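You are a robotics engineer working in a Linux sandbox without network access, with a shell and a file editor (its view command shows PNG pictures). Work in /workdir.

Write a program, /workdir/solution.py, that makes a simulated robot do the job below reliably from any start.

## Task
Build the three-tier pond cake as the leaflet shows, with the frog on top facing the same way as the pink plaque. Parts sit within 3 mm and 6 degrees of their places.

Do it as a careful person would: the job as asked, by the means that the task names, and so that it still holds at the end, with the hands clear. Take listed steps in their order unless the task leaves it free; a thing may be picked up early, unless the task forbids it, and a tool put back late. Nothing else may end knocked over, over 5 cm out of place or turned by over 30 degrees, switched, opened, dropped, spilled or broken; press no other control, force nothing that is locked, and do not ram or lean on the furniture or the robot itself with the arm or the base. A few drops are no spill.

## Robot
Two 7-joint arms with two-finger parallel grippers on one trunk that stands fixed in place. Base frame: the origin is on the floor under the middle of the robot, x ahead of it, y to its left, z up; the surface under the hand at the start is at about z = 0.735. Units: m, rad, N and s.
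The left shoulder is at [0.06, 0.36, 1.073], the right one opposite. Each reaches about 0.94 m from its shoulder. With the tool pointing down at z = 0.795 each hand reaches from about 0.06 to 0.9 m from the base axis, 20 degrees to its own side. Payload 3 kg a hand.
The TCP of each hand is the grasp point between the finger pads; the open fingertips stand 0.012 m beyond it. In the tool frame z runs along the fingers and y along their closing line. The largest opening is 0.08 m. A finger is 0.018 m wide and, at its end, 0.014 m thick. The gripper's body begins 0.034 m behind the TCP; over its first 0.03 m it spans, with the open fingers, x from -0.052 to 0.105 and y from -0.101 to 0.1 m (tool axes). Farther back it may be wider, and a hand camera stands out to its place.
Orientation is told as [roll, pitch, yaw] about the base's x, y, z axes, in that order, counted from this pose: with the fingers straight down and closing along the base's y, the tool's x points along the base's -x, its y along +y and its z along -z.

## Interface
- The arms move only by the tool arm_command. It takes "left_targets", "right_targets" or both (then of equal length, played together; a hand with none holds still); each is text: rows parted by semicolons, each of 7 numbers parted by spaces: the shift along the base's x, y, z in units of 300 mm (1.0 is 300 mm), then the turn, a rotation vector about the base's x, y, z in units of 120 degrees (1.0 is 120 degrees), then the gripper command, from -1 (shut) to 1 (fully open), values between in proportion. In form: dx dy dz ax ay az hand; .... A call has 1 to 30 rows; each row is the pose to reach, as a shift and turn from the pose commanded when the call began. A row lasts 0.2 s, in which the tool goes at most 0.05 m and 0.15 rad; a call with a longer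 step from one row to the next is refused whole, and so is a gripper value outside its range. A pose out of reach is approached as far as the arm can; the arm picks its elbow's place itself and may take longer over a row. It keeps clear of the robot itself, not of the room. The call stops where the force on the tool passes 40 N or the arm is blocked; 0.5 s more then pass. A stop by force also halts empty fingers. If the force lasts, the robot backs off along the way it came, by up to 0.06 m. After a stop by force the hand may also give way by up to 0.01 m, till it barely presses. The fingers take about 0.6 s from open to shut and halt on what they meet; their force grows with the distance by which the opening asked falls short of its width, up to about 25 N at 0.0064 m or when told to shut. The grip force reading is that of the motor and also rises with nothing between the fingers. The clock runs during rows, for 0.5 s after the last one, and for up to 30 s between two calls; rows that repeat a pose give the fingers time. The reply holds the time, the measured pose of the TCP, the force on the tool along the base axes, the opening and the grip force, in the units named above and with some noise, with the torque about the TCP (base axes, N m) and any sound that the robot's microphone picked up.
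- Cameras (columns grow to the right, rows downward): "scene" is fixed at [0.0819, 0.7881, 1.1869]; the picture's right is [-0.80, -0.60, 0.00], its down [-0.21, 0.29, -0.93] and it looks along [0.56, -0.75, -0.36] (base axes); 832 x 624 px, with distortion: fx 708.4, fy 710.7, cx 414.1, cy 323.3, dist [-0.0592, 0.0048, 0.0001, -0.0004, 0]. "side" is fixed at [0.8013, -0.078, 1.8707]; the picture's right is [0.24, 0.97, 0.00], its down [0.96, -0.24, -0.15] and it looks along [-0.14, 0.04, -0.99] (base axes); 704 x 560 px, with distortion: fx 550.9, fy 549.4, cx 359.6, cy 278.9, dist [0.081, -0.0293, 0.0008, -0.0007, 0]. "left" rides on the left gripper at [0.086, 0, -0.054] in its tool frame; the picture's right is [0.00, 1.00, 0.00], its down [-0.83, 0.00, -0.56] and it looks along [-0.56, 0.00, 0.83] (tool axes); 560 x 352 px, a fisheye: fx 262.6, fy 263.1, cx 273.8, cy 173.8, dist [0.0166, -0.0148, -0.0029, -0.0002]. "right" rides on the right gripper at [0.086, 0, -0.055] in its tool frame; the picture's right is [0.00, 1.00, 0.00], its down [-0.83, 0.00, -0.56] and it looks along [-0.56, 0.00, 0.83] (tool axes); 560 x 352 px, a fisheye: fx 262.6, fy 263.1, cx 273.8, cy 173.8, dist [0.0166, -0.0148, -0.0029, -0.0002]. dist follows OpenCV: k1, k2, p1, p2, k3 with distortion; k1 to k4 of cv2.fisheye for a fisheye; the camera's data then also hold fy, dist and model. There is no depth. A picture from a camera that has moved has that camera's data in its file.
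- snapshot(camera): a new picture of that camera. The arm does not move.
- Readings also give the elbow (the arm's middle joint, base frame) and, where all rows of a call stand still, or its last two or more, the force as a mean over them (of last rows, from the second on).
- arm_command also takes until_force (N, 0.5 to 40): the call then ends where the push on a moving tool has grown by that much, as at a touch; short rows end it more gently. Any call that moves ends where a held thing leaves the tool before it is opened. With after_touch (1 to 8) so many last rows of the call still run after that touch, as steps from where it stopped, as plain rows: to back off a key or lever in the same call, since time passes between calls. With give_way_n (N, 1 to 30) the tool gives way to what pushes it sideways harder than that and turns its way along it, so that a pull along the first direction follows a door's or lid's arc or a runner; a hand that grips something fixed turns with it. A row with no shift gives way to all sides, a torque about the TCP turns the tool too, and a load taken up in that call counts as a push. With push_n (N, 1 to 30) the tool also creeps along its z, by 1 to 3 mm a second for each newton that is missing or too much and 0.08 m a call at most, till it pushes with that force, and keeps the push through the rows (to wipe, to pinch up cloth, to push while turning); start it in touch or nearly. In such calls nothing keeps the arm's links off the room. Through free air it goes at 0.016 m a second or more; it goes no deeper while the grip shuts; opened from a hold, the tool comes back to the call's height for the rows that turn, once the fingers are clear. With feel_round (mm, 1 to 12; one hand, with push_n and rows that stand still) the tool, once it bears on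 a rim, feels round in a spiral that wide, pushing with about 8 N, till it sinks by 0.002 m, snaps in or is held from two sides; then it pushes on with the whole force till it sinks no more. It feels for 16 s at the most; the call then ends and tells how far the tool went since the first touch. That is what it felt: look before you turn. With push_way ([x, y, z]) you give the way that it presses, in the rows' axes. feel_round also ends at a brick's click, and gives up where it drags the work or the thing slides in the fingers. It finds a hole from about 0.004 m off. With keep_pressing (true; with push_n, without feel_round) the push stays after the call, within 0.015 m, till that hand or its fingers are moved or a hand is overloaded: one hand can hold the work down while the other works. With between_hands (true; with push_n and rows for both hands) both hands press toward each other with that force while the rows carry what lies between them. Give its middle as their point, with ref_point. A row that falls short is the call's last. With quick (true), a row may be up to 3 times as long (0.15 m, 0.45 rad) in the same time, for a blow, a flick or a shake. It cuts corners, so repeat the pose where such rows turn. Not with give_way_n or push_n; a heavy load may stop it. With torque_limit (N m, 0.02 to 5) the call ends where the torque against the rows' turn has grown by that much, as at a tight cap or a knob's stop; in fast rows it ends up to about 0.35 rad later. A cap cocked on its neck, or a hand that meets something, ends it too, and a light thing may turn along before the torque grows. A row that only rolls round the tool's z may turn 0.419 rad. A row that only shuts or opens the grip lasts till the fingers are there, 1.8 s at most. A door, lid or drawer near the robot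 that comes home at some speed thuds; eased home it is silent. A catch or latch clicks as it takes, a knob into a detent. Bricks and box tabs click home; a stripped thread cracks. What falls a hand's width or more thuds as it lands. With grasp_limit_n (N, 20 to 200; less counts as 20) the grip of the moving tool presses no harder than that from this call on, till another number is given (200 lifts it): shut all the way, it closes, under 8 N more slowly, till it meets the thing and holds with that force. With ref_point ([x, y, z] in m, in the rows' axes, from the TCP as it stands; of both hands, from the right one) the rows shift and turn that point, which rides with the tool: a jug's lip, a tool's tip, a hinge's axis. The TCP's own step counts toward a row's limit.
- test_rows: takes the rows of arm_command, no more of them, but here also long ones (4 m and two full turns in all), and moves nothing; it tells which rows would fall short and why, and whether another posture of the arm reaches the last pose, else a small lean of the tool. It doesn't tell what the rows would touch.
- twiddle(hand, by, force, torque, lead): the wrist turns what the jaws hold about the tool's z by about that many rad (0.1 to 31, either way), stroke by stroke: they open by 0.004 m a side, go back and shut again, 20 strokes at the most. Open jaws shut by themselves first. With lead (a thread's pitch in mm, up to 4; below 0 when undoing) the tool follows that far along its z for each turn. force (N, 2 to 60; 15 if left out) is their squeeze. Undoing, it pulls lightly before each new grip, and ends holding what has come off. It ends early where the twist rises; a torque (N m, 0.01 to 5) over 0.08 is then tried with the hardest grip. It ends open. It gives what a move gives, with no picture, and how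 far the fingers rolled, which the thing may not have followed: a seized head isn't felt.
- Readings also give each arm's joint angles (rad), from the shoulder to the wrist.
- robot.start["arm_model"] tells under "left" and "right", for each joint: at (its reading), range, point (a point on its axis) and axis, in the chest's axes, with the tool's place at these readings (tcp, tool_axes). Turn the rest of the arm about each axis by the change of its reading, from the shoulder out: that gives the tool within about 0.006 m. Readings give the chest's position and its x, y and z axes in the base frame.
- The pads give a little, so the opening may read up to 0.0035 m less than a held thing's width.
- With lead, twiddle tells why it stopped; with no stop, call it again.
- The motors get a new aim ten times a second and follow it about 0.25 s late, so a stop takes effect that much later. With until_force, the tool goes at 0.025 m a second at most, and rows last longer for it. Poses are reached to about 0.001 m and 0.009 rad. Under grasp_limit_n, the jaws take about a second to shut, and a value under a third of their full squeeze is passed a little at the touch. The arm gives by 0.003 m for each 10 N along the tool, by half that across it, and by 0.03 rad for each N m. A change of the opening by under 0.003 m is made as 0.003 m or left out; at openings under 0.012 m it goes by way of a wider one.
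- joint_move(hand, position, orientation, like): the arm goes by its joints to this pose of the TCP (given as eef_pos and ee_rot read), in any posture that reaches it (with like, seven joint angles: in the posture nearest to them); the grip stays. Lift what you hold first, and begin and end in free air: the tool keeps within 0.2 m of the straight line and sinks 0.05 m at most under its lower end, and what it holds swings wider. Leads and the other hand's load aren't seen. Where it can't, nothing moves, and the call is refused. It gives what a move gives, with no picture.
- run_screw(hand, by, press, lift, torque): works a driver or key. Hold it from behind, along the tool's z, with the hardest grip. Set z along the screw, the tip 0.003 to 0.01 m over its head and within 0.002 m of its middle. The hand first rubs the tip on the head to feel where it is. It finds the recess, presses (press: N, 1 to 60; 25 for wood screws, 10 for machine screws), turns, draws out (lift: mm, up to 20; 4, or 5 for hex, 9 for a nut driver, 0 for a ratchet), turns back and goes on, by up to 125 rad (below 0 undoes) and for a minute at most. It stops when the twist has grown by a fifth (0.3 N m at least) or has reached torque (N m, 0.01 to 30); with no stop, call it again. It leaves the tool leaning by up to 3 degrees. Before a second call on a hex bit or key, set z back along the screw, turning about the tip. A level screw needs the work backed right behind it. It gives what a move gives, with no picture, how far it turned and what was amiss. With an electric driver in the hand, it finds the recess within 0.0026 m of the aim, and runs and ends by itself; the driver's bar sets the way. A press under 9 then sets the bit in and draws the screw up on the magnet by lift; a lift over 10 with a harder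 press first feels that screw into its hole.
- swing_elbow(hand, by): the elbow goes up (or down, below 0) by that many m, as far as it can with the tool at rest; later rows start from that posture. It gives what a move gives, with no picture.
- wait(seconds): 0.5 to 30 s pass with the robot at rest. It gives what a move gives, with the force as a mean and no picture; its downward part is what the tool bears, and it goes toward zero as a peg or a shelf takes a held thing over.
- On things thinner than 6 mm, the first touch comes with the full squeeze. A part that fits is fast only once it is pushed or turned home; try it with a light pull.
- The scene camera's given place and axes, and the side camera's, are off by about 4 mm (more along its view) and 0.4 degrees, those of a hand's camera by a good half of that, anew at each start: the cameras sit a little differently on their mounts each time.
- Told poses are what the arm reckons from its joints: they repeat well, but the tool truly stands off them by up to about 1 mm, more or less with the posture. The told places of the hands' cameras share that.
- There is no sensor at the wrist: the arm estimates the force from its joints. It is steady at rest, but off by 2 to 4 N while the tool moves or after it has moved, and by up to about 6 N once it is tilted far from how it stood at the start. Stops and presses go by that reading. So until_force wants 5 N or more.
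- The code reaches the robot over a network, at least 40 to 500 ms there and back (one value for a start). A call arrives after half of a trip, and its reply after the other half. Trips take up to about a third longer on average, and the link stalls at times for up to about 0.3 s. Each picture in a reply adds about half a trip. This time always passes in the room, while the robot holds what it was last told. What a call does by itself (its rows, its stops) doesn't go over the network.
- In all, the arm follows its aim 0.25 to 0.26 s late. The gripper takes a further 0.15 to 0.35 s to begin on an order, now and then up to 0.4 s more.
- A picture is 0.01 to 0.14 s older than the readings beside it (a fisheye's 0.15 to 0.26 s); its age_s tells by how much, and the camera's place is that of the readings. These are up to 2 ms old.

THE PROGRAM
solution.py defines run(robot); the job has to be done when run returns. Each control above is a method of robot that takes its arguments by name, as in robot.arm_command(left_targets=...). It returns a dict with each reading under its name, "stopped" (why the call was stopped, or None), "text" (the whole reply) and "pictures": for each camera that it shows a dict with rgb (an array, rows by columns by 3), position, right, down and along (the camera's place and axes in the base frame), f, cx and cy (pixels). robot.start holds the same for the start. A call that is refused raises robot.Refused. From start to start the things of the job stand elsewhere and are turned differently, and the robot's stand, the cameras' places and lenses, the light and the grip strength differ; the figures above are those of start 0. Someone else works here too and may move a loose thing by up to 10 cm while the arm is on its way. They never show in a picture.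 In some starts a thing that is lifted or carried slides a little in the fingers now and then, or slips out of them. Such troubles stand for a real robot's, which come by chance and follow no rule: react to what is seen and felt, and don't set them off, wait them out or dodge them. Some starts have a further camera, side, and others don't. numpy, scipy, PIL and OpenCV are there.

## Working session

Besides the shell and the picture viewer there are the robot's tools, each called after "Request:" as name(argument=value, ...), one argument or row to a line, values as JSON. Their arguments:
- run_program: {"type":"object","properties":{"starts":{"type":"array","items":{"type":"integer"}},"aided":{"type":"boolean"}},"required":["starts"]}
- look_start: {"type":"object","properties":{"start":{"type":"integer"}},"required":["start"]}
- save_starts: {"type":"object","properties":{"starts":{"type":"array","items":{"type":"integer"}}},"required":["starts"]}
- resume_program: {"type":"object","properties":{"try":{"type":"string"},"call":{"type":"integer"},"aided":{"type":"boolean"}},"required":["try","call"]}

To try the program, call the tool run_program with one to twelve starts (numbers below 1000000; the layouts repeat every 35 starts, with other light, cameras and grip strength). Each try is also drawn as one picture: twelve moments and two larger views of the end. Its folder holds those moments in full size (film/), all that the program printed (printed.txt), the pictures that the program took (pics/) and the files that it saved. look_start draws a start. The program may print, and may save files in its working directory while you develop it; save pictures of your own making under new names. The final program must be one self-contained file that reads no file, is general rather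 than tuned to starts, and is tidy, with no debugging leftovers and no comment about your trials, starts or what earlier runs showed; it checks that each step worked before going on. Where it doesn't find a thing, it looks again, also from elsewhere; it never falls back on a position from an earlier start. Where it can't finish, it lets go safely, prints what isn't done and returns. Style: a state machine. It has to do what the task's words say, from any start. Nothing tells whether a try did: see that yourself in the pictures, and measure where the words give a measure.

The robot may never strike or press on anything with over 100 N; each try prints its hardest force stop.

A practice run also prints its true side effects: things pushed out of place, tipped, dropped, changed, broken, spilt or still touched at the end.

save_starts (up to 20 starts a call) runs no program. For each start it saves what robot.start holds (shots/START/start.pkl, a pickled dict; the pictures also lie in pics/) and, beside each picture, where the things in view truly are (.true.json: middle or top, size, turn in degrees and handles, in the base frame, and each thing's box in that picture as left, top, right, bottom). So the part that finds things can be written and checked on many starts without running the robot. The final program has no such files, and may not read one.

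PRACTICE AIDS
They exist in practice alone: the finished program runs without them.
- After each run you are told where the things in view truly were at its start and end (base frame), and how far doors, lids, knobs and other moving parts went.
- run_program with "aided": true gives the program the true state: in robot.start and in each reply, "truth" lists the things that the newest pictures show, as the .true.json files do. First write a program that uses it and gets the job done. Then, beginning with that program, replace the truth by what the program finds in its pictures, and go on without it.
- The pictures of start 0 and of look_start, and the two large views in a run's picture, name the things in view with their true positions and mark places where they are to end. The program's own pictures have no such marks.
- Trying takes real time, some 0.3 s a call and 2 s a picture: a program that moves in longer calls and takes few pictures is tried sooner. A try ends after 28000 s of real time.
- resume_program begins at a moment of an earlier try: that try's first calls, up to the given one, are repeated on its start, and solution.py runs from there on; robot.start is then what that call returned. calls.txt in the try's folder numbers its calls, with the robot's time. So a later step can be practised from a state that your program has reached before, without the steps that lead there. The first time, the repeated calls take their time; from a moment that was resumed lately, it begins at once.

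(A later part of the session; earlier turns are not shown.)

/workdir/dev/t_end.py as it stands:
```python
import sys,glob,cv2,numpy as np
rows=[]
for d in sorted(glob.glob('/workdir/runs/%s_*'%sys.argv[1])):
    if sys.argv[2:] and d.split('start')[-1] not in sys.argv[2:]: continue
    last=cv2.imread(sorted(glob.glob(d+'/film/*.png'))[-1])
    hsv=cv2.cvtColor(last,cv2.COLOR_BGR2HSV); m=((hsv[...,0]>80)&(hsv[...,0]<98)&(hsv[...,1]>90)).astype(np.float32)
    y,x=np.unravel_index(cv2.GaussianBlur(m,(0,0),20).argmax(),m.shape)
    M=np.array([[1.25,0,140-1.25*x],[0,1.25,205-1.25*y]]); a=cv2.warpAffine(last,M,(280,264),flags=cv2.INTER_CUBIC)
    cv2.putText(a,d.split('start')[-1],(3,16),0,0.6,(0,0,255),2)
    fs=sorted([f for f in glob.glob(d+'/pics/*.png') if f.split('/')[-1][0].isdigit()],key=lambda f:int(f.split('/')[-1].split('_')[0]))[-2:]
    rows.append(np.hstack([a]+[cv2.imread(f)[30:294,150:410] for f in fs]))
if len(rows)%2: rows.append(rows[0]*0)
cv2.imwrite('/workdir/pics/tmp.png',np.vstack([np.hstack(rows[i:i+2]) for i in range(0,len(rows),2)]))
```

Request:
run_program(
  starts=[157572,656291,975388,923589,879455,75859,296052,138731],
)

```text
start 157572: the program ran to its end; ended at 932 s after 524 calls; force stops 0; side effects: none; picture: runs/028_start157572/film.png
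truly, at the start (base frame, m): large show cake middle [0.569, 0.025, 0.771], turned -87.0 degrees; cake pillar middle [0.521, 0.382, 0.765], turned 123.0 degrees; cake pillar middle [0.69, 0.277, 0.765], turned -103.0 degrees; cake pillar middle [0.407, 0.308, 0.765], turned -160.0 degrees; cake pillar middle [0.4, 0.242, 0.765], turned -100.0 degrees; middle cake tier middle [0.57, 0.251, 0.787], turned 94.0 degrees; small cake tier middle [0.761, 0.207, 0.76], turned 25.0 degrees; lily pad middle [0.408, 0.398, 0.742], turned 122.0 degrees; sugar frog middle [0.431, -0.347, 0.754], turned 123.0 degrees; white sugar lily middle [0.459, -0.463, 0.753], turned -31.0 degrees; pink sugar lily middle [0.413, -0.287, 0.755], turned 177.0 degrees; yellow sugar lily middle [0.432, -0.166, 0.755], turned 160.0 degrees; white sugar lily middle [0.732, -0.342, 0.753], turned 166.0 degrees; yellow sugar lily middle [0.747, 0.101, 0.755], turned -88.0 degrees; white sugar lily middle [0.476, -0.216, 0.753], turned 26.0 degrees; pink sugar lily middle [0.397, -0.229, 0.755], turned 57.0 degrees
truly, at the end (base frame, m): large show cake middle [0.569, 0.025, 0.771], turned -87.0 degrees; cake pillar middle [0.54, -0.006, 0.821], turned 68.0 degrees; cake pillar middle [0.537, 0.054, 0.821], turned -130.0 degrees; cake pillar middle [0.601, -0.003, 0.821], turned 173.0 degrees; cake pillar middle [0.597, 0.057, 0.821], turned -127.0 degrees; middle cake tier middle [0.569, 0.026, 0.894], turned 93.0 degrees; small cake tier middle [0.569, 0.026, 0.957], turned -2.0 degrees; lily pad middle [0.569, 0.026, 0.975], turned 80.0 degrees; sugar frog middle [0.569, 0.026, 0.99], turned -88.0 degrees; white sugar lily middle [0.572, -0.017, 0.9], turned -164.0 degrees; pink sugar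 lily middle [0.58, 0.114, 0.811], turned -135.0 degrees; yellow sugar lily middle [0.508, 0.091, 0.811], turned -135.0 degrees; white sugar lily middle [0.566, 0.068, 0.9], turned 15.0 degrees; yellow sugar lily middle [0.516, -0.046, 0.811], turned -60.0 degrees; white sugar lily middle [0.612, 0.028, 0.9], turned 30.0 degrees; pink sugar lily middle [0.48, 0.021, 0.811], turned 61.0 degrees
523 The pond cake is built.
523 calls 525 wall 1647 in calls 1533

start 656291: the program ran to its end; ended at 1002 s after 555 calls; force stops 0; side effects: none; picture: runs/028_start656291/film.png
truly, at the start (base frame, m): large show cake middle [0.662, -0.042, 0.771], turned -91.0 degrees; cake pillar middle [0.641, 0.355, 0.765], turned 66.0 degrees; cake pillar middle [0.644, 0.264, 0.765], turned -130.0 degrees; cake pillar middle [0.485, 0.12, 0.765], turned 177.0 degrees; cake pillar middle [0.506, 0.252, 0.765], turned 53.0 degrees; middle cake tier middle [0.751, 0.217, 0.787], turned -87.0 degrees; small cake tier middle [0.938, 0.319, 0.76], turned 151.0 degrees; lily pad middle [0.509, 0.399, 0.742], turned 102.0 degrees; sugar frog middle [0.491, -0.023, 0.754], turned 128.0 degrees; white sugar lily middle [0.798, -0.201, 0.746], turned 94.0 degrees; pink sugar lily middle [0.491, -0.133, 0.755], turned 67.0 degrees; yellow sugar lily middle [0.67, -0.505, 0.755], turned -39.0 degrees; white sugar lily middle [0.507, -0.306, 0.753], turned -170.0 degrees; yellow sugar lily middle [0.501, -0.376, 0.755], turned 9.0 degrees; white sugar lily middle [0.61, -0.522, 0.746], turned -70.0 degrees; pink sugar lily middle [0.803, -0.266, 0.755], turned -121.0 degrees
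truly, at the end (base frame, m): large show cake middle [0.662, -0.042, 0.771], turned -91.0 degrees; cake pillar middle [0.632, -0.011, 0.821], turned 19.0 degrees; cake pillar middle [0.631, -0.072, 0.821], turned -161.0 degrees; cake pillar middle [0.692, -0.072, 0.821], turned 146.0 degrees; cake pillar middle [0.693, -0.011, 0.821], turned -23.0 degrees; middle cake tier middle [0.662, -0.041, 0.894], turned -91.0 degrees; small cake tier middle [0.662, -0.041, 0.957], turned -149.0 degrees; lily pad middle [0.662, -0.041, 0.975], turned -4.0 degrees; sugar frog middle [0.662, -0.041, 0.99], turned -91.0 degrees; white sugar lily middle [0.663, 0.002, 0.9], turned -75.0 degrees; pink sugar lily middle [0.678, 0.046, 0.811], turned 132.0 degrees; yellow sugar lily middle [0.605, 0.027, 0.811], turned 12.0 degrees; white sugar lily middle [0.619, -0.04, 0.9], turned -3.0 degrees; yellow sugar lily middle [0.604, -0.109, 0.811], turned -78.0 degrees; white sugar lily middle [0.662, -0.084, 0.9], turned -46.0 degrees; pink sugar lily middle [0.573, -0.041, 0.811], turned -109.0 degrees
552 The pond cake is built.
552 calls 556 wall 1773 in calls 1648

start 975388: the program ran to its end; ended at 848 s after 526 calls; force stops 0; side effects: none; picture: runs/028_start975388/film.png
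truly, at the start (base frame, m): large show cake middle [0.635, 0.02, 0.771], turned -90.0 degrees; cake pillar middle [0.653, 0.474, 0.765], turned 78.0 degrees; cake pillar middle [0.435, 0.153, 0.765], turned -97.0 degrees; cake pillar middle [0.472, -0.024, 0.765], turned 121.0 degrees; cake pillar middle [0.628, 0.292, 0.765], turned 76.0 degrees; middle cake tier middle [0.765, 0.296, 0.787], turned -81.0 degrees; small cake tier middle [0.453, 0.298, 0.76], turned -3.0 degrees; lily pad middle [0.629, 0.372, 0.742], turned 87.0 degrees; sugar frog middle [0.468, -0.356, 0.754], turned 88.0 degrees; white sugar lily middle [0.462, -0.174, 0.753], turned 93.0 degrees; pink sugar lily middle [0.444, -0.089, 0.755], turned -31.0 degrees; yellow sugar lily middle [0.762, -0.154, 0.755], turned -55.0 degrees; white sugar lily middle [0.673, -0.437, 0.746], turned 4.0 degrees; yellow sugar lily middle [0.541, -0.474, 0.755], turned 67.0 degrees; white sugar lily middle [0.535, -0.207, 0.753], turned -141.0 degrees; pink sugar lily middle [0.526, -0.308, 0.755], turned 160.0 degrees
truly, at the end (base frame, m): large show cake middle [0.635, 0.02, 0.771], turned -90.0 degrees; cake pillar middle [0.666, -0.01, 0.821], turned 123.0 degrees; cake pillar middle [0.666, 0.05, 0.821], turned -112.0 degrees; cake pillar middle [0.605, 0.05, 0.821], turned 120.0 degrees; cake pillar middle [0.605, -0.01, 0.821], turned 45.0 degrees; middle cake tier middle [0.636, 0.02, 0.894], turned -90.0 degrees; small cake tier middle [0.635, 0.02, 0.957], turned -3.0 degrees; lily pad middle [0.635, 0.02, 0.975], turned 57.0 degrees; sugar frog middle [0.635, 0.02, 0.99], turned -90.0 degrees; white sugar lily middle [0.679, 0.02, 0.9], turned 58.0 degrees; pink sugar lily middle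 [0.65, 0.108, 0.811], turned 57.0 degrees; yellow sugar lily middle [0.578, -0.048, 0.811], turned -4.0 degrees; white sugar lily middle [0.636, -0.023, 0.9], turned -135.0 degrees; yellow sugar lily middle [0.578, 0.088, 0.811], turned 118.0 degrees; white sugar lily middle [0.593, 0.02, 0.9], turned 27.0 degrees; pink sugar lily middle [0.651, -0.067, 0.811], turned 72.0 degrees
524 The pond cake is built.
524 calls 527 wall 1563 in calls 1454

start 923589: the program ran to its end; ended at 852 s after 542 calls; force stops 0; side effects: none; picture: runs/028_start923589/film.png
truly, at the start (base frame, m): large show cake middle [0.685, -0.08, 0.771], turned -90.0 degrees; cake pillar middle [0.51, 0.098, 0.765], turned 93.0 degrees; cake pillar middle [0.497, -0.03, 0.765], turned -170.0 degrees; cake pillar middle [0.518, -0.08, 0.765], turned 102.0 degrees; cake pillar middle [0.752, 0.352, 0.765], turned 44.0 degrees; middle cake tier middle [0.82, 0.194, 0.787], turned -147.0 degrees; small cake tier middle [0.885, 0.354, 0.76], turned -158.0 degrees; lily pad middle [0.661, 0.279, 0.742], turned 34.0 degrees; sugar frog middle [0.496, -0.256, 0.754], turned 125.0 degrees; white sugar lily middle [0.501, -0.329, 0.753], turned -140.0 degrees; pink sugar lily middle [0.502, -0.185, 0.755], turned 152.0 degrees; yellow sugar lily middle [0.825, -0.361, 0.755], turned -125.0 degrees; white sugar lily middle [0.716, -0.527, 0.753], turned 53.0 degrees; yellow sugar lily middle [0.502, -0.428, 0.755], turned -46.0 degrees; white sugar lily middle [0.551, -0.469, 0.753], turned -119.0 degrees; pink sugar lily middle [0.492, -0.479, 0.755], turned -88.0 degrees
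truly, at the end (base frame, m): large show cake middle [0.685, -0.08, 0.771], turned -90.0 degrees; cake pillar middle [0.716, -0.05, 0.821], turned 93.0 degrees; cake pillar middle [0.716, -0.11, 0.821], turned 145.0 degrees; cake pillar middle [0.655, -0.11, 0.821], turned 87.0 degrees; cake pillar middle [0.655, -0.05, 0.821], turned -75.0 degrees; middle cake tier middle [0.686, -0.08, 0.894], turned 180.0 degrees; small cake tier middle [0.686, -0.079, 0.957], turned -173.0 degrees; lily pad middle [0.686, -0.079, 0.975], turned -101.0 degrees; sugar frog middle [0.686, -0.079, 0.99], turned -90.0 degrees; white sugar lily middle [0.686, -0.037, 0.9], turned -62.0 degrees; pink sugar lily middle [0.701, -0.168, 0.811], turned 27.0 degrees; yellow sugar lily middle [0.628, -0.148, 0.811], turned -93.0 degrees; white sugar lily middle [0.729, -0.08, 0.9], turned -3.0 degrees; yellow sugar lily middle [0.628, -0.012, 0.811], turned 57.0 degrees; white sugar lily middle [0.686, -0.123, 0.9], turned 177.0 degrees; pink sugar lily middle [0.596, -0.08, 0.811], turned -108.0 degrees
541 The pond cake is built.
541 calls 543 wall 1584 in calls 1469

start 879455: the program ran to its end; ended at 966 s after 526 calls; force stops 0; side effects: none; picture: runs/028_start879455/film.png
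truly, at the start (base frame, m): large show cake middle [0.635, -0.08, 0.771], turned -90.0 degrees; cake pillar middle [0.572, 0.154, 0.765], turned -1.0 degrees; cake pillar middle [0.493, 0.238, 0.765], turned -123.0 degrees; cake pillar middle [0.447, 0.224, 0.765], turned -132.0 degrees; cake pillar middle [0.823, 0.09, 0.765], turned 164.0 degrees; middle cake tier middle [0.688, 0.156, 0.787], turned -91.0 degrees; small cake tier middle [0.827, 0.225, 0.76], turned -39.0 degrees; lily pad middle [0.487, 0.349, 0.742], turned 163.0 degrees; sugar frog middle [0.439, -0.005, 0.754], turned 100.0 degrees; white sugar lily middle [0.445, -0.077, 0.753], turned 55.0 degrees; pink sugar lily middle [0.446, -0.488, 0.755], turned 55.0 degrees; yellow sugar lily middle [0.785, -0.445, 0.755], turned -60.0 degrees; white sugar lily middle [0.65, -0.544, 0.753], turned -1.0 degrees; yellow sugar lily middle [0.447, -0.176, 0.755], turned 60.0 degrees; white sugar lily middle [0.474, -0.331, 0.753], turned 32.0 degrees; pink sugar lily middle [0.453, -0.433, 0.755], turned 68.0 degrees
truly, at the end (base frame, m): large show cake middle [0.635, -0.08, 0.771], turned -90.0 degrees; cake pillar middle [0.605, -0.11, 0.821], turned -16.0 degrees; cake pillar middle [0.605, -0.049, 0.821], turned -154.0 degrees; cake pillar middle [0.665, -0.11, 0.821], turned -147.0 degrees; cake pillar middle [0.665, -0.05, 0.821], turned 134.0 degrees; middle cake tier middle [0.634, -0.08, 0.894], turned -90.0 degrees; small cake tier middle [0.634, -0.08, 0.957], turned -69.0 degrees; lily pad middle [0.633, -0.08, 0.975], turned 58.0 degrees; sugar frog middle [0.634, -0.08, 0.99], turned -91.0 degrees; white sugar lily middle [0.634, -0.037, 0.9], turned -93.0 degrees; pink sugar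 lily middle [0.65, -0.168, 0.811], turned -33.0 degrees; yellow sugar lily middle [0.578, -0.148, 0.811], turned -33.0 degrees; white sugar lily middle [0.677, -0.08, 0.9], turned -48.0 degrees; yellow sugar lily middle [0.578, -0.012, 0.811], turned 132.0 degrees; white sugar lily middle [0.591, -0.079, 0.9], turned 27.0 degrees; pink sugar lily middle [0.651, 0.008, 0.811], turned -138.0 degrees
524 The pond cake is built.
524 calls 527 wall 1665 in calls 1550

start 75859: the program ran to its end; ended at 935 s after 591 calls; force stops 0; side effects: none; picture: runs/028_start75859/film.png
truly, at the start (base frame, m): large show cake middle [0.635, 0.02, 0.771], turned -90.0 degrees; cake pillar middle [0.476, 0.469, 0.765], turned 151.0 degrees; cake pillar middle [0.762, 0.477, 0.765], turned -122.0 degrees; cake pillar middle [0.443, 0.076, 0.765], turned -144.0 degrees; cake pillar middle [0.452, -0.055, 0.765], turned -80.0 degrees; middle cake tier middle [0.63, 0.255, 0.787], turned -110.0 degrees; small cake tier middle [0.818, 0.223, 0.76], turned -30.0 degrees; lily pad middle [0.618, 0.407, 0.742], turned -7.0 degrees; sugar frog middle [0.478, -0.346, 0.754], turned 168.0 degrees; white sugar lily middle [0.785, -0.248, 0.746], turned -68.0 degrees; pink sugar lily middle [0.464, 0.015, 0.755], turned 83.0 degrees; yellow sugar lily middle [0.722, -0.116, 0.748], turned 10.0 degrees; white sugar lily middle [0.577, -0.135, 0.753], turned 68.0 degrees; yellow sugar lily middle [0.484, -0.17, 0.755], turned 167.0 degrees; white sugar lily middle [0.704, -0.482, 0.753], turned -73.0 degrees; pink sugar lily middle [0.629, -0.407, 0.755], turned -47.0 degrees
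truly, at the end (base frame, m): large show cake middle [0.635, 0.02, 0.771], turned -90.0 degrees; cake pillar middle [0.604, 0.05, 0.821], turned -165.0 degrees; cake pillar middle [0.604, -0.01, 0.821], turned -78.0 degrees; cake pillar middle [0.665, 0.051, 0.821], turned -130.0 degrees; cake pillar middle [0.665, -0.01, 0.821], turned -80.0 degrees; middle cake tier middle [0.634, 0.02, 0.894], turned -90.0 degrees; small cake tier middle [0.634, 0.02, 0.957], turned -45.0 degrees; lily pad middle [0.634, 0.021, 0.975], turned -37.0 degrees; sugar frog middle [0.633, 0.02, 0.99], turned -90.0 degrees; white sugar lily middle [0.634, -0.023, 0.9], turned -16.0 degrees; pink sugar lily middle [0.546, 0.02, 0.811], turned 72.0 degrees; yellow sugar lily middle [0.578, -0.048, 0.811], turned -63.0 degrees; white sugar lily middle [0.677, 0.02, 0.9], turned 0.0 degrees; yellow sugar lily middle [0.578, 0.088, 0.811], turned -168.0 degrees; white sugar lily middle [0.591, 0.02, 0.9], turned 13.0 degrees; pink sugar lily middle [0.651, 0.108, 0.811], turned -4.0 degrees
590 The pond cake is built.
590 calls 592 wall 1695 in calls 1567

start 296052: the program ran to its end; ended at 1143 s after 606 calls; force stops 0; side effects: none; picture: runs/028_start296052/film.png
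truly, at the start (base frame, m): large show cake middle [0.635, -0.03, 0.771], turned -90.0 degrees; cake pillar middle [0.671, 0.168, 0.765], turned 169.0 degrees; cake pillar middle [0.621, 0.175, 0.765], turned 30.0 degrees; cake pillar middle [0.443, 0.196, 0.765], turned -172.0 degrees; cake pillar middle [0.614, 0.245, 0.765], turned 175.0 degrees; middle cake tier middle [0.807, 0.212, 0.787], turned -10.0 degrees; small cake tier middle [0.813, 0.384, 0.76], turned -72.0 degrees; lily pad middle [0.691, 0.401, 0.742], turned -138.0 degrees; sugar frog middle [0.472, 0.146, 0.754], turned 12.0 degrees; white sugar lily middle [0.621, -0.521, 0.753], turned 140.0 degrees; pink sugar lily middle [0.449, -0.454, 0.755], turned -28.0 degrees; yellow sugar lily middle [0.474, -0.181, 0.755], turned 47.0 degrees; white sugar lily middle [0.49, -0.231, 0.753], turned -139.0 degrees; yellow sugar lily middle [0.753, -0.26, 0.755], turned 89.0 degrees; white sugar lily middle [0.683, -0.173, 0.746], turned -139.0 degrees; pink sugar lily middle [0.692, -0.466, 0.755], turned 94.0 degrees
truly, at the end (base frame, m): large show cake middle [0.635, -0.03, 0.771], turned -90.0 degrees; cake pillar middle [0.666, 0.0, 0.821], turned 140.0 degrees; cake pillar middle [0.605, 0.0, 0.821], turned 1.0 degrees; cake pillar middle [0.666, -0.061, 0.821], turned 158.0 degrees; cake pillar middle [0.605, -0.061, 0.821], turned 146.0 degrees; middle cake tier middle [0.635, -0.03, 0.894], turned 0.0 degrees; small cake tier middle [0.635, -0.03, 0.957], turned -162.0 degrees; lily pad middle [0.635, -0.03, 0.975], turned 102.0 degrees; sugar frog middle [0.634, -0.03, 0.99], turned -89.0 degrees; white sugar lily middle [0.635, 0.013, 0.9], turned 176.0 degrees; pink sugar lily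 middle [0.546, -0.03, 0.811], turned 12.0 degrees; yellow sugar lily middle [0.578, 0.039, 0.811], turned 57.0 degrees; white sugar lily middle [0.678, -0.03, 0.9], turned -153.0 degrees; yellow sugar lily middle [0.578, -0.098, 0.811], turned 103.0 degrees; white sugar lily middle [0.635, -0.073, 0.9], turned 134.0 degrees; pink sugar lily middle [0.651, -0.117, 0.811], turned -93.0 degrees
605 The pond cake is built.
605 calls 607 wall 1861 in calls 1726

start 138731: the program ran to its end; ended at 1052 s after 583 calls; force stops 0; side effects: none; picture: runs/028_start138731/film.png
truly, at the start (base frame, m): large show cake middle [0.735, 0.02, 0.771], turned -90.0 degrees; cake pillar middle [0.562, 0.157, 0.765], turned 48.0 degrees; cake pillar middle [0.72, 0.224, 0.765], turned -144.0 degrees; cake pillar middle [0.664, 0.283, 0.765], turned 58.0 degrees; cake pillar middle [0.653, 0.449, 0.745], turned 169.0 degrees; middle cake tier middle [0.895, 0.277, 0.787], turned -26.0 degrees; small cake tier middle [0.812, 0.415, 0.76], turned 3.0 degrees; lily pad middle [0.539, 0.368, 0.742], turned -4.0 degrees; sugar frog middle [0.531, -0.178, 0.754], turned -54.0 degrees; white sugar lily middle [0.566, 0.058, 0.753], turned 21.0 degrees; pink sugar lily middle [0.576, -0.253, 0.755], turned 58.0 degrees; yellow sugar lily middle [0.591, -0.322, 0.755], turned -141.0 degrees; white sugar lily middle [0.545, -0.006, 0.753], turned -74.0 degrees; yellow sugar lily middle [0.78, -0.427, 0.755], turned -120.0 degrees; white sugar lily middle [0.664, -0.466, 0.753], turned 7.0 degrees; pink sugar lily middle [0.85, -0.322, 0.755], turned -82.0 degrees
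truly, at the end (base frame, m): large show cake middle [0.735, 0.02, 0.771], turned -90.0 degrees; cake pillar middle [0.766, -0.01, 0.821], turned -117.0 degrees; cake pillar middle [0.765, 0.05, 0.821], turned -154.0 degrees; cake pillar middle [0.704, -0.01, 0.821], turned 28.0 degrees; cake pillar middle [0.705, 0.051, 0.821], turned 104.0 degrees; middle cake tier middle [0.735, 0.02, 0.894], turned 0.0 degrees; small cake tier middle [0.735, 0.02, 0.957], turned -57.0 degrees; lily pad middle [0.735, 0.02, 0.975], turned -125.0 degrees; sugar frog middle [0.734, 0.02, 0.99], turned -91.0 degrees; white sugar lily middle [0.778, 0.021, 0.9], turned 42.0 degrees; pink sugar lily middle [0.751, 0.107, 0.811], turned 57.0 degrees; yellow sugar lily middle [0.678, 0.088, 0.811], turned -3.0 degrees; white sugar lily middle [0.735, 0.064, 0.9], turned -138.0 degrees; yellow sugar lily middle [0.678, -0.048, 0.811], turned 73.0 degrees; white sugar lily middle [0.735, -0.023, 0.9], turned 1.0 degrees; pink sugar lily middle [0.646, 0.02, 0.811], turned -78.0 degrees
582 The pond cake is built.
582 calls 584 wall 1840 in calls 1699
```

```bash
cd /workdir; python dev/t_end.py 028; for d in runs/028_*; do echo $d $(grep -cE '\] (recover|relocate|replan|put_down)' $d/trace.txt); done
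```

```text
runs/028_start138731 3
runs/028_start157572 1
runs/028_start296052 2
runs/028_start656291 2
runs/028_start75859 2
runs/028_start879455 1
runs/028_start923589 2
runs/028_start975388 1
```

View /workdir/pics/tmp.png

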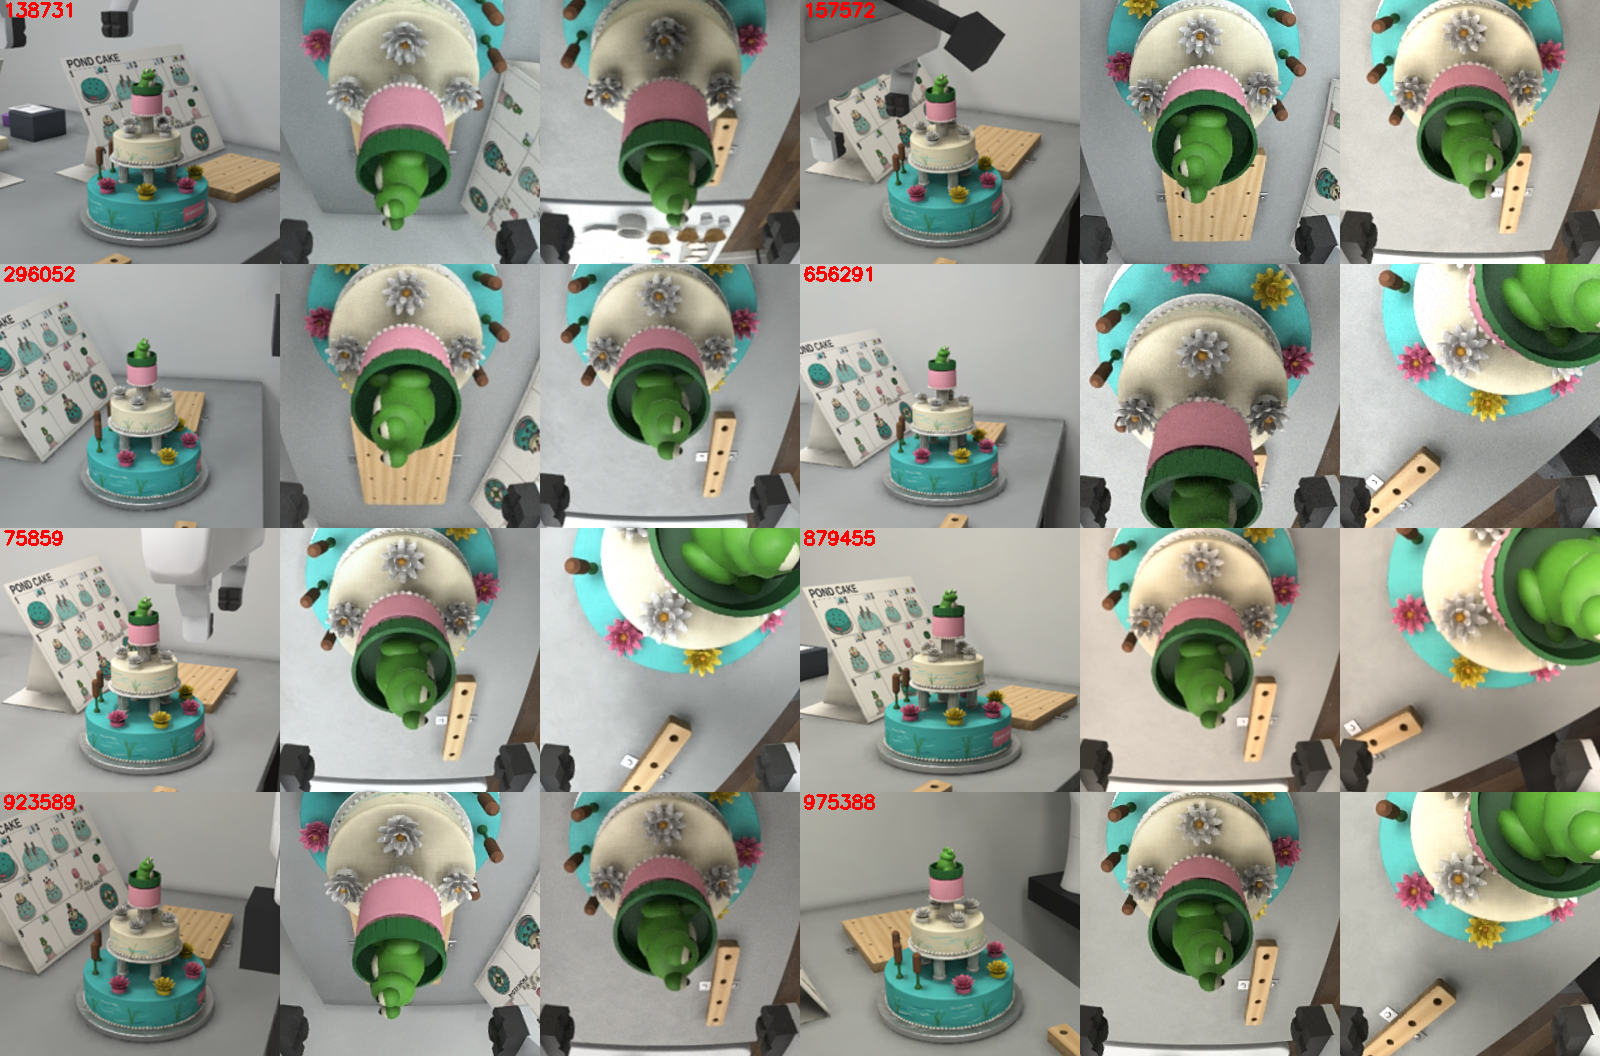

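Request:
run_program(
  starts=[571717,876254,519013,545093,750790,438872,908055,244282],
)

```text
start 571717: the program ran to its end; ended at 894 s after 555 calls; force stops 0; side effects: none; picture: runs/029_start571717/film.png
truly, at the start (base frame, m): large show cake middle [0.671, -0.079, 0.771], turned -89.0 degrees; cake pillar middle [0.528, 0.11, 0.745], turned -62.0 degrees; cake pillar middle [0.835, 0.245, 0.765], turned 138.0 degrees; cake pillar middle [0.781, 0.259, 0.765], turned 89.0 degrees; cake pillar middle [0.514, 0.243, 0.765], turned 107.0 degrees; middle cake tier middle [0.765, 0.147, 0.787], turned -89.0 degrees; small cake tier middle [0.64, 0.367, 0.76], turned -143.0 degrees; lily pad middle [0.667, 0.27, 0.742], turned 163.0 degrees; sugar frog middle [0.494, -0.152, 0.754], turned -80.0 degrees; white sugar lily middle [0.507, -0.052, 0.753], turned -133.0 degrees; pink sugar lily middle [0.718, -0.557, 0.755], turned -80.0 degrees; yellow sugar lily middle [0.533, -0.559, 0.755], turned 118.0 degrees; white sugar lily middle [0.527, -0.429, 0.753], turned -174.0 degrees; yellow sugar lily middle [0.562, -0.349, 0.755], turned -58.0 degrees; white sugar lily middle [0.549, -0.252, 0.753], turned -21.0 degrees; pink sugar lily middle [0.684, -0.557, 0.755], turned -106.0 degrees
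truly, at the end (base frame, m): large show cake middle [0.671, -0.079, 0.771], turned -89.0 degrees; cake pillar middle [0.701, -0.048, 0.821], turned -74.0 degrees; cake pillar middle [0.702, -0.109, 0.821], turned 78.0 degrees; cake pillar middle [0.641, -0.11, 0.821], turned 31.0 degrees; cake pillar middle [0.64, -0.049, 0.821], turned 92.0 degrees; middle cake tier middle [0.672, -0.08, 0.894], turned -89.0 degrees; small cake tier middle [0.671, -0.079, 0.957], turned 8.0 degrees; lily pad middle [0.671, -0.079, 0.975], turned 44.0 degrees; sugar frog middle [0.671, -0.079, 0.99], turned -88.0 degrees; white sugar lily middle [0.629, -0.08, 0.9], turned -123.0 degrees; pink sugar lily middle [0.686, 0.009, 0.811], turned -17.0 degrees; yellow sugar lily middle [0.613, -0.011, 0.811], turned 178.0 degrees; white sugar lily middle [0.671, -0.037, 0.9], turned -92.0 degrees; yellow sugar lily middle [0.615, -0.147, 0.811], turned -152.0 degrees; white sugar lily middle [0.672, -0.123, 0.9], turned -108.0 degrees; pink sugar lily middle [0.582, -0.079, 0.811], turned -48.0 degrees
553 The pond cake is built.
553 calls 556 wall 1366 in calls 1179

start 876254: the program ran to its end; ended at 990 s after 553 calls; force stops 0; side effects: none; picture: runs/029_start876254/film.png
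truly, at the start (base frame, m): large show cake middle [0.585, 0.02, 0.771], turned -90.0 degrees; cake pillar middle [0.763, 0.151, 0.765], turned 15.0 degrees; cake pillar middle [0.628, 0.27, 0.765], turned -1.0 degrees; cake pillar middle [0.653, 0.227, 0.765], turned 108.0 degrees; cake pillar middle [0.469, 0.449, 0.765], turned -145.0 degrees; middle cake tier middle [0.831, 0.286, 0.787], turned -100.0 degrees; small cake tier middle [0.403, 0.275, 0.76], turned -51.0 degrees; lily pad middle [0.645, 0.346, 0.742], turned -18.0 degrees; sugar frog middle [0.423, -0.019, 0.754], turned -75.0 degrees; white sugar lily middle [0.425, 0.125, 0.753], turned -116.0 degrees; pink sugar lily middle [0.416, -0.134, 0.755], turned 68.0 degrees; yellow sugar lily middle [0.396, -0.387, 0.755], turned 58.0 degrees; white sugar lily middle [0.487, -0.341, 0.753], turned 28.0 degrees; yellow sugar lily middle [0.388, -0.075, 0.755], turned 4.0 degrees; white sugar lily middle [0.526, -0.126, 0.746], turned 47.0 degrees; pink sugar lily middle [0.705, -0.382, 0.755], turned 89.0 degrees
truly, at the end (base frame, m): large show cake middle [0.585, 0.02, 0.771], turned -90.0 degrees; cake pillar middle [0.616, 0.05, 0.821], turned -31.0 degrees; cake pillar middle [0.555, -0.01, 0.821], turned -1.0 degrees; cake pillar middle [0.555, 0.05, 0.821], turned 77.0 degrees; cake pillar middle [0.616, -0.01, 0.821], turned 110.0 degrees; middle cake tier middle [0.585, 0.02, 0.894], turned -90.0 degrees; small cake tier middle [0.585, 0.02, 0.957], turned -66.0 degrees; lily pad middle [0.584, 0.02, 0.975], turned -48.0 degrees; sugar frog middle [0.585, 0.02, 0.99], turned -91.0 degrees; white sugar lily middle [0.585, -0.024, 0.9], turned -32.0 degrees; pink sugar lily middle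 [0.601, -0.068, 0.811], turned 42.0 degrees; yellow sugar lily middle [0.528, 0.088, 0.811], turned 162.0 degrees; white sugar lily middle [0.542, 0.02, 0.9], turned 42.0 degrees; yellow sugar lily middle [0.528, -0.048, 0.811], turned -33.0 degrees; white sugar lily middle [0.585, 0.062, 0.9], turned -45.0 degrees; pink sugar lily middle [0.601, 0.107, 0.811], turned -168.0 degrees
124 The white lily is not where it should be.
551 The pond cake is built.
551 calls 554 wall 1527 in calls 1344

start 519013: the program ran to its end; ended at 922 s after 559 calls; force stops 0; side effects: none; picture: runs/029_start519013/film.png
truly, at the start (base frame, m): large show cake middle [0.685, 0.02, 0.771], turned -90.0 degrees; cake pillar middle [0.636, 0.355, 0.745], turned -71.0 degrees; cake pillar middle [0.93, 0.206, 0.765], turned 152.0 degrees; cake pillar middle [0.925, 0.374, 0.765], turned -36.0 degrees; cake pillar middle [0.673, 0.197, 0.765], turned -68.0 degrees; middle cake tier middle [0.755, 0.302, 0.787], turned -87.0 degrees; small cake tier middle [0.639, 0.456, 0.76], turned 127.0 degrees; lily pad middle [0.873, 0.126, 0.742], turned -77.0 degrees; sugar frog middle [0.529, -0.359, 0.754], turned 171.0 degrees; white sugar lily middle [0.805, -0.188, 0.753], turned 156.0 degrees; pink sugar lily middle [0.803, -0.447, 0.755], turned -53.0 degrees; yellow sugar lily middle [0.521, -0.248, 0.755], turned 178.0 degrees; white sugar lily middle [0.666, -0.474, 0.753], turned -172.0 degrees; yellow sugar lily middle [0.489, -0.062, 0.755], turned -68.0 degrees; white sugar lily middle [0.743, -0.417, 0.753], turned 10.0 degrees; pink sugar lily middle [0.809, -0.309, 0.755], turned 8.0 degrees
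truly, at the end (base frame, m): large show cake middle [0.685, 0.02, 0.771], turned -90.0 degrees; cake pillar middle [0.716, 0.05, 0.821], turned 44.0 degrees; cake pillar middle [0.655, 0.05, 0.821], turned -133.0 degrees; cake pillar middle [0.655, -0.01, 0.821], turned 9.0 degrees; cake pillar middle [0.715, -0.01, 0.821], turned -98.0 degrees; middle cake tier middle [0.77, 0.261, 0.787], turned -90.0 degrees; small cake tier middle [0.639, 0.456, 0.76], turned 127.0 degrees; lily pad middle [0.51, -0.198, 0.742], turned 101.0 degrees; sugar frog middle [0.529, -0.359, 0.754], turned 171.0 degrees; white sugar lily middle [0.805, -0.188, 0.753], turned 156.0 degrees; pink sugar lily middle [0.701, -0.067, 0.811], turned 102.0 degrees; yellow sugar lily middle [0.628, 0.089, 0.811], turned -108.0 degrees; white sugar lily middle [0.666, -0.474, 0.753], turned -172.0 degrees; yellow sugar lily middle [0.628, -0.048, 0.811], turned -33.0 degrees; white sugar lily middle [0.743, -0.417, 0.753], turned 10.0 degrees; pink sugar lily middle [0.657, 0.213, 0.755], turned -159.0 degrees
557 Step 4 can't be done: a part is missing or can't be got at.
557 Not done: pink lily (step 4), middle tier (step 5), white lily (step 6), white lily (step 6), white lily (step 6), white lily (step 6), small tier (step 7), lily pad (step 8), frog (step 9).
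557 calls 560 wall 1315 in calls 1115

start 545093: the program ran to its end; ended at 1001 s after 575 calls; force stops 0; side effects: none; picture: runs/029_start545093/film.png
truly, at the start (base frame, m): large show cake middle [0.685, 0.02, 0.771], turned -90.0 degrees; cake pillar middle [0.707, 0.344, 0.765], turned 106.0 degrees; cake pillar middle [0.516, 0.367, 0.765], turned -167.0 degrees; cake pillar middle [0.669, 0.26, 0.765], turned 1.0 degrees; cake pillar middle [0.488, 0.409, 0.765], turned -164.0 degrees; middle cake tier middle [0.811, 0.248, 0.787], turned 176.0 degrees; small cake tier middle [0.907, 0.395, 0.76], turned -171.0 degrees; lily pad middle [0.474, 0.227, 0.742], turned -9.0 degrees; sugar frog middle [0.517, -0.124, 0.754], turned 43.0 degrees; white sugar lily middle [0.566, -0.33, 0.753], turned -72.0 degrees; pink sugar lily middle [0.48, -0.027, 0.755], turned -168.0 degrees; yellow sugar lily middle [0.559, -0.236, 0.755], turned -146.0 degrees; white sugar lily middle [0.512, -0.472, 0.753], turned 78.0 degrees; yellow sugar lily middle [0.681, -0.473, 0.755], turned -131.0 degrees; white sugar lily middle [0.508, -0.217, 0.753], turned -50.0 degrees; pink sugar lily middle [0.788, -0.329, 0.755], turned -51.0 degrees
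truly, at the end (base frame, m): large show cake middle [0.685, 0.02, 0.771], turned -90.0 degrees; cake pillar middle [0.716, -0.011, 0.821], turned 77.0 degrees; cake pillar middle [0.655, -0.011, 0.821], turned 149.0 degrees; cake pillar middle [0.716, 0.05, 0.821], turned -28.0 degrees; cake pillar middle [0.655, 0.05, 0.821], turned -165.0 degrees; middle cake tier middle [0.686, 0.02, 0.894], turned -180.0 degrees; small cake tier middle [0.686, 0.02, 0.957], turned -96.0 degrees; lily pad middle [0.685, 0.02, 0.975], turned -24.0 degrees; sugar frog middle [0.685, 0.02, 0.99], turned -90.0 degrees; white sugar lily middle [0.729, 0.02, 0.9], turned -48.0 degrees; pink sugar lily middle [0.7, 0.108, 0.811], turned -41.0 degrees; yellow sugar lily middle [0.628, 0.089, 0.811], turned -64.0 degrees; white sugar lily middle [0.687, -0.023, 0.9], turned -78.0 degrees; yellow sugar lily middle [0.628, -0.048, 0.811], turned 55.0 degrees; white sugar lily middle [0.686, 0.063, 0.9], turned 12.0 degrees; pink sugar lily middle [0.596, 0.02, 0.811], turned 102.0 degrees
574 The pond cake is built.
574 calls 576 wall 1472 in calls 1281

start 750790: the program ran to its end; ended at 959 s after 521 calls; force stops 0; side effects: none; picture: runs/029_start750790/film.png
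truly, at the start (base frame, m): large show cake middle [0.58, -0.077, 0.771], turned -90.0 degrees; cake pillar middle [0.403, 0.227, 0.765], turned -119.0 degrees; cake pillar middle [0.55, 0.212, 0.745], turned -75.0 degrees; cake pillar middle [0.391, 0.045, 0.765], turned -112.0 degrees; cake pillar middle [0.562, 0.151, 0.765], turned 100.0 degrees; middle cake tier middle [0.815, 0.129, 0.787], turned 0.0 degrees; small cake tier middle [0.691, 0.166, 0.76], turned -49.0 degrees; lily pad middle [0.42, 0.304, 0.742], turned 51.0 degrees; sugar frog middle [0.388, -0.147, 0.754], turned 154.0 degrees; white sugar lily middle [0.6, -0.545, 0.753], turned -145.0 degrees; pink sugar lily middle [0.398, -0.339, 0.755], turned -132.0 degrees; yellow sugar lily middle [0.423, -0.505, 0.755], turned 14.0 degrees; white sugar lily middle [0.391, -0.257, 0.753], turned 20.0 degrees; yellow sugar lily middle [0.464, -0.283, 0.755], turned 168.0 degrees; white sugar lily middle [0.497, -0.236, 0.753], turned 29.0 degrees; pink sugar lily middle [0.484, -0.422, 0.755], turned -105.0 degrees
truly, at the end (base frame, m): large show cake middle [0.58, -0.077, 0.771], turned -90.0 degrees; cake pillar middle [0.55, -0.108, 0.821], turned -120.0 degrees; cake pillar middle [0.611, -0.047, 0.821], turned 151.0 degrees; cake pillar middle [0.55, -0.047, 0.821], turned -111.0 degrees; cake pillar middle [0.611, -0.108, 0.821], turned 69.0 degrees; middle cake tier middle [0.581, -0.078, 0.894], turned 0.0 degrees; small cake tier middle [0.58, -0.078, 0.957], turned -79.0 degrees; lily pad middle [0.58, -0.078, 0.975], turned 21.0 degrees; sugar frog middle [0.58, -0.078, 0.99], turned -90.0 degrees; white sugar lily middle [0.581, -0.035, 0.9], turned -93.0 degrees; pink sugar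 lily middle [0.596, -0.165, 0.811], turned 132.0 degrees; yellow sugar lily middle [0.523, -0.145, 0.811], turned 101.0 degrees; white sugar lily middle [0.581, -0.121, 0.9], turned 72.0 degrees; yellow sugar lily middle [0.523, -0.009, 0.811], turned -108.0 degrees; white sugar lily middle [0.624, -0.078, 0.9], turned 102.0 degrees; pink sugar lily middle [0.596, 0.01, 0.811], turned -19.0 degrees
520 The pond cake is built.
520 calls 522 wall 1441 in calls 1268

start 438872: the program ran to its end; ended at 831 s after 517 calls; force stops 0; side effects: none; picture: runs/029_start438872/film.png
truly, at the start (base frame, m): large show cake middle [0.733, -0.091, 0.771], turned -89.0 degrees; cake pillar middle [0.659, 0.374, 0.765], turned -162.0 degrees; cake pillar middle [0.681, 0.124, 0.765], turned -164.0 degrees; cake pillar middle [0.549, 0.098, 0.765], turned 157.0 degrees; cake pillar middle [0.945, 0.319, 0.765], turned -65.0 degrees; middle cake tier middle [0.917, 0.161, 0.787], turned 157.0 degrees; small cake tier middle [0.809, 0.335, 0.76], turned 121.0 degrees; lily pad middle [0.551, 0.184, 0.742], turned -165.0 degrees; sugar frog middle [0.54, -0.26, 0.754], turned 40.0 degrees; white sugar lily middle [0.563, -0.157, 0.753], turned -82.0 degrees; pink sugar lily middle [0.625, -0.342, 0.755], turned 154.0 degrees; yellow sugar lily middle [0.795, -0.504, 0.755], turned -26.0 degrees; white sugar lily middle [0.606, -0.268, 0.753], turned 179.0 degrees; yellow sugar lily middle [0.568, -0.507, 0.755], turned 108.0 degrees; white sugar lily middle [0.577, -0.452, 0.753], turned 77.0 degrees; pink sugar lily middle [0.736, -0.553, 0.755], turned 108.0 degrees
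truly, at the end (base frame, m): large show cake middle [0.733, -0.091, 0.771], turned -89.0 degrees; cake pillar middle [0.703, -0.122, 0.821], turned 80.0 degrees; cake pillar middle [0.702, -0.061, 0.821], turned 167.0 degrees; cake pillar middle [0.764, -0.121, 0.821], turned 159.0 degrees; cake pillar middle [0.763, -0.06, 0.821], turned -154.0 degrees; middle cake tier middle [0.733, -0.09, 0.894], turned -179.0 degrees; small cake tier middle [0.733, -0.09, 0.957], turned 32.0 degrees; lily pad middle [0.733, -0.09, 0.975], turned 165.0 degrees; sugar frog middle [0.732, -0.09, 0.99], turned -89.0 degrees; white sugar lily middle [0.776, -0.089, 0.9], turned -77.0 degrees; pink sugar lily middle [0.75, -0.178, 0.811], turned 58.0 degrees; yellow sugar lily middle [0.677, -0.16, 0.811], turned 88.0 degrees; white sugar lily middle [0.734, -0.133, 0.9], turned 88.0 degrees; yellow sugar lily middle [0.675, -0.024, 0.811], turned 163.0 degrees; white sugar lily middle [0.733, -0.047, 0.9], turned 178.0 degrees; pink sugar lily middle [0.747, -0.004, 0.811], turned 148.0 degrees
516 The pond cake is built.
516 calls 518 wall 1285 in calls 1131

start 908055: the program ran to its end; ended at 995 s after 545 calls; force stops 0; side effects: none; picture: runs/029_start908055/film.png
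truly, at the start (base frame, m): large show cake middle [0.628, -0.04, 0.771], turned -87.0 degrees; cake pillar middle [0.647, 0.131, 0.765], turned -2.0 degrees; cake pillar middle [0.471, 0.289, 0.765], turned 39.0 degrees; cake pillar middle [0.812, 0.393, 0.765], turned -130.0 degrees; cake pillar middle [0.439, 0.068, 0.765], turned 71.0 degrees; middle cake tier middle [0.702, 0.241, 0.787], turned -98.0 degrees; small cake tier middle [0.875, 0.059, 0.76], turned 128.0 degrees; lily pad middle [0.646, 0.384, 0.742], turned -68.0 degrees; sugar frog middle [0.421, -0.015, 0.754], turned -11.0 degrees; white sugar lily middle [0.462, -0.166, 0.753], turned 10.0 degrees; pink sugar lily middle [0.685, -0.488, 0.755], turned 136.0 degrees; yellow sugar lily middle [0.448, -0.34, 0.755], turned -26.0 degrees; white sugar lily middle [0.507, -0.349, 0.753], turned -161.0 degrees; yellow sugar lily middle [0.518, -0.226, 0.749], turned -95.0 degrees; white sugar lily middle [0.484, -0.409, 0.753], turned 138.0 degrees; pink sugar lily middle [0.768, -0.206, 0.755], turned 176.0 degrees
truly, at the end (base frame, m): large show cake middle [0.628, -0.04, 0.771], turned -87.0 degrees; cake pillar middle [0.657, -0.008, 0.821], turned -46.0 degrees; cake pillar middle [0.599, -0.072, 0.821], turned 13.0 degrees; cake pillar middle [0.596, -0.012, 0.821], turned 127.0 degrees; cake pillar middle [0.66, -0.069, 0.821], turned 44.0 degrees; middle cake tier middle [0.628, -0.041, 0.894], turned -87.0 degrees; small cake tier middle [0.628, -0.041, 0.957], turned 172.0 degrees; lily pad middle [0.628, -0.041, 0.975], turned -169.0 degrees; sugar frog middle [0.628, -0.041, 0.99], turned -86.0 degrees; white sugar lily middle [0.626, 0.002, 0.9], turned 60.0 degrees; pink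 sugar lily middle [0.648, -0.127, 0.811], turned 16.0 degrees; yellow sugar lily middle [0.568, 0.025, 0.811], turned 75.0 degrees; white sugar lily middle [0.671, -0.038, 0.9], turned -150.0 degrees; yellow sugar lily middle [0.575, -0.111, 0.811], turned 134.0 degrees; white sugar lily middle [0.631, -0.084, 0.9], turned -150.0 degrees; pink sugar lily middle [0.539, -0.045, 0.811], turned -150.0 degrees
458 The small tier is not where it should be.
543 The pond cake is built.
543 calls 546 wall 1496 in calls 1310

start 244282: the program ran to its end; ended at 892 s after 568 calls; force stops 0; side effects: none; picture: runs/029_start244282/film.png
truly, at the start (base frame, m): large show cake middle [0.685, -0.08, 0.771], turned -90.0 degrees; cake pillar middle [0.526, 0.122, 0.765], turned -9.0 degrees; cake pillar middle [0.667, 0.248, 0.765], turned 152.0 degrees; cake pillar middle [0.504, 0.178, 0.765], turned 129.0 degrees; cake pillar middle [0.67, 0.139, 0.765], turned 98.0 degrees; middle cake tier middle [0.828, 0.187, 0.787], turned 59.0 degrees; small cake tier middle [0.924, 0.348, 0.76], turned 13.0 degrees; lily pad middle [0.507, 0.274, 0.742], turned 139.0 degrees; sugar frog middle [0.499, -0.206, 0.754], turned 125.0 degrees; white sugar lily middle [0.51, -0.301, 0.753], turned 129.0 degrees; pink sugar lily middle [0.534, -0.389, 0.755], turned -41.0 degrees; yellow sugar lily middle [0.638, -0.516, 0.755], turned -9.0 degrees; white sugar lily middle [0.544, -0.479, 0.753], turned -97.0 degrees; yellow sugar lily middle [0.507, -0.096, 0.755], turned -42.0 degrees; white sugar lily middle [0.8, -0.304, 0.753], turned -65.0 degrees; pink sugar lily middle [0.769, -0.567, 0.755], turned 93.0 degrees
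truly, at the end (base frame, m): large show cake middle [0.685, -0.08, 0.771], turned -90.0 degrees; cake pillar middle [0.716, -0.05, 0.821], turned -11.0 degrees; cake pillar middle [0.655, -0.111, 0.821], turned 122.0 degrees; cake pillar middle [0.716, -0.111, 0.821], turned 85.0 degrees; cake pillar middle [0.655, -0.05, 0.821], turned 68.0 degrees; middle cake tier middle [0.685, -0.081, 0.894], turned 0.0 degrees; small cake tier middle [0.685, -0.081, 0.957], turned 14.0 degrees; lily pad middle [0.685, -0.08, 0.975], turned 4.0 degrees; sugar frog middle [0.685, -0.081, 0.99], turned -89.0 degrees; white sugar lily middle [0.728, -0.081, 0.9], turned 116.0 degrees; pink sugar lily middle [0.596, -0.08, 0.811], turned -18.0 degrees; yellow sugar lily middle [0.628, -0.148, 0.811], turned 87.0 degrees; white sugar lily middle [0.686, -0.124, 0.9], turned -153.0 degrees; yellow sugar lily middle [0.628, -0.012, 0.811], turned -63.0 degrees; white sugar lily middle [0.642, -0.081, 0.9], turned -63.0 degrees; pink sugar lily middle [0.701, -0.168, 0.811], turned -108.0 degrees
245 The pink lily is not where it should be.
566 The pond cake is built.
566 calls 569 wall 1359 in calls 1173
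```

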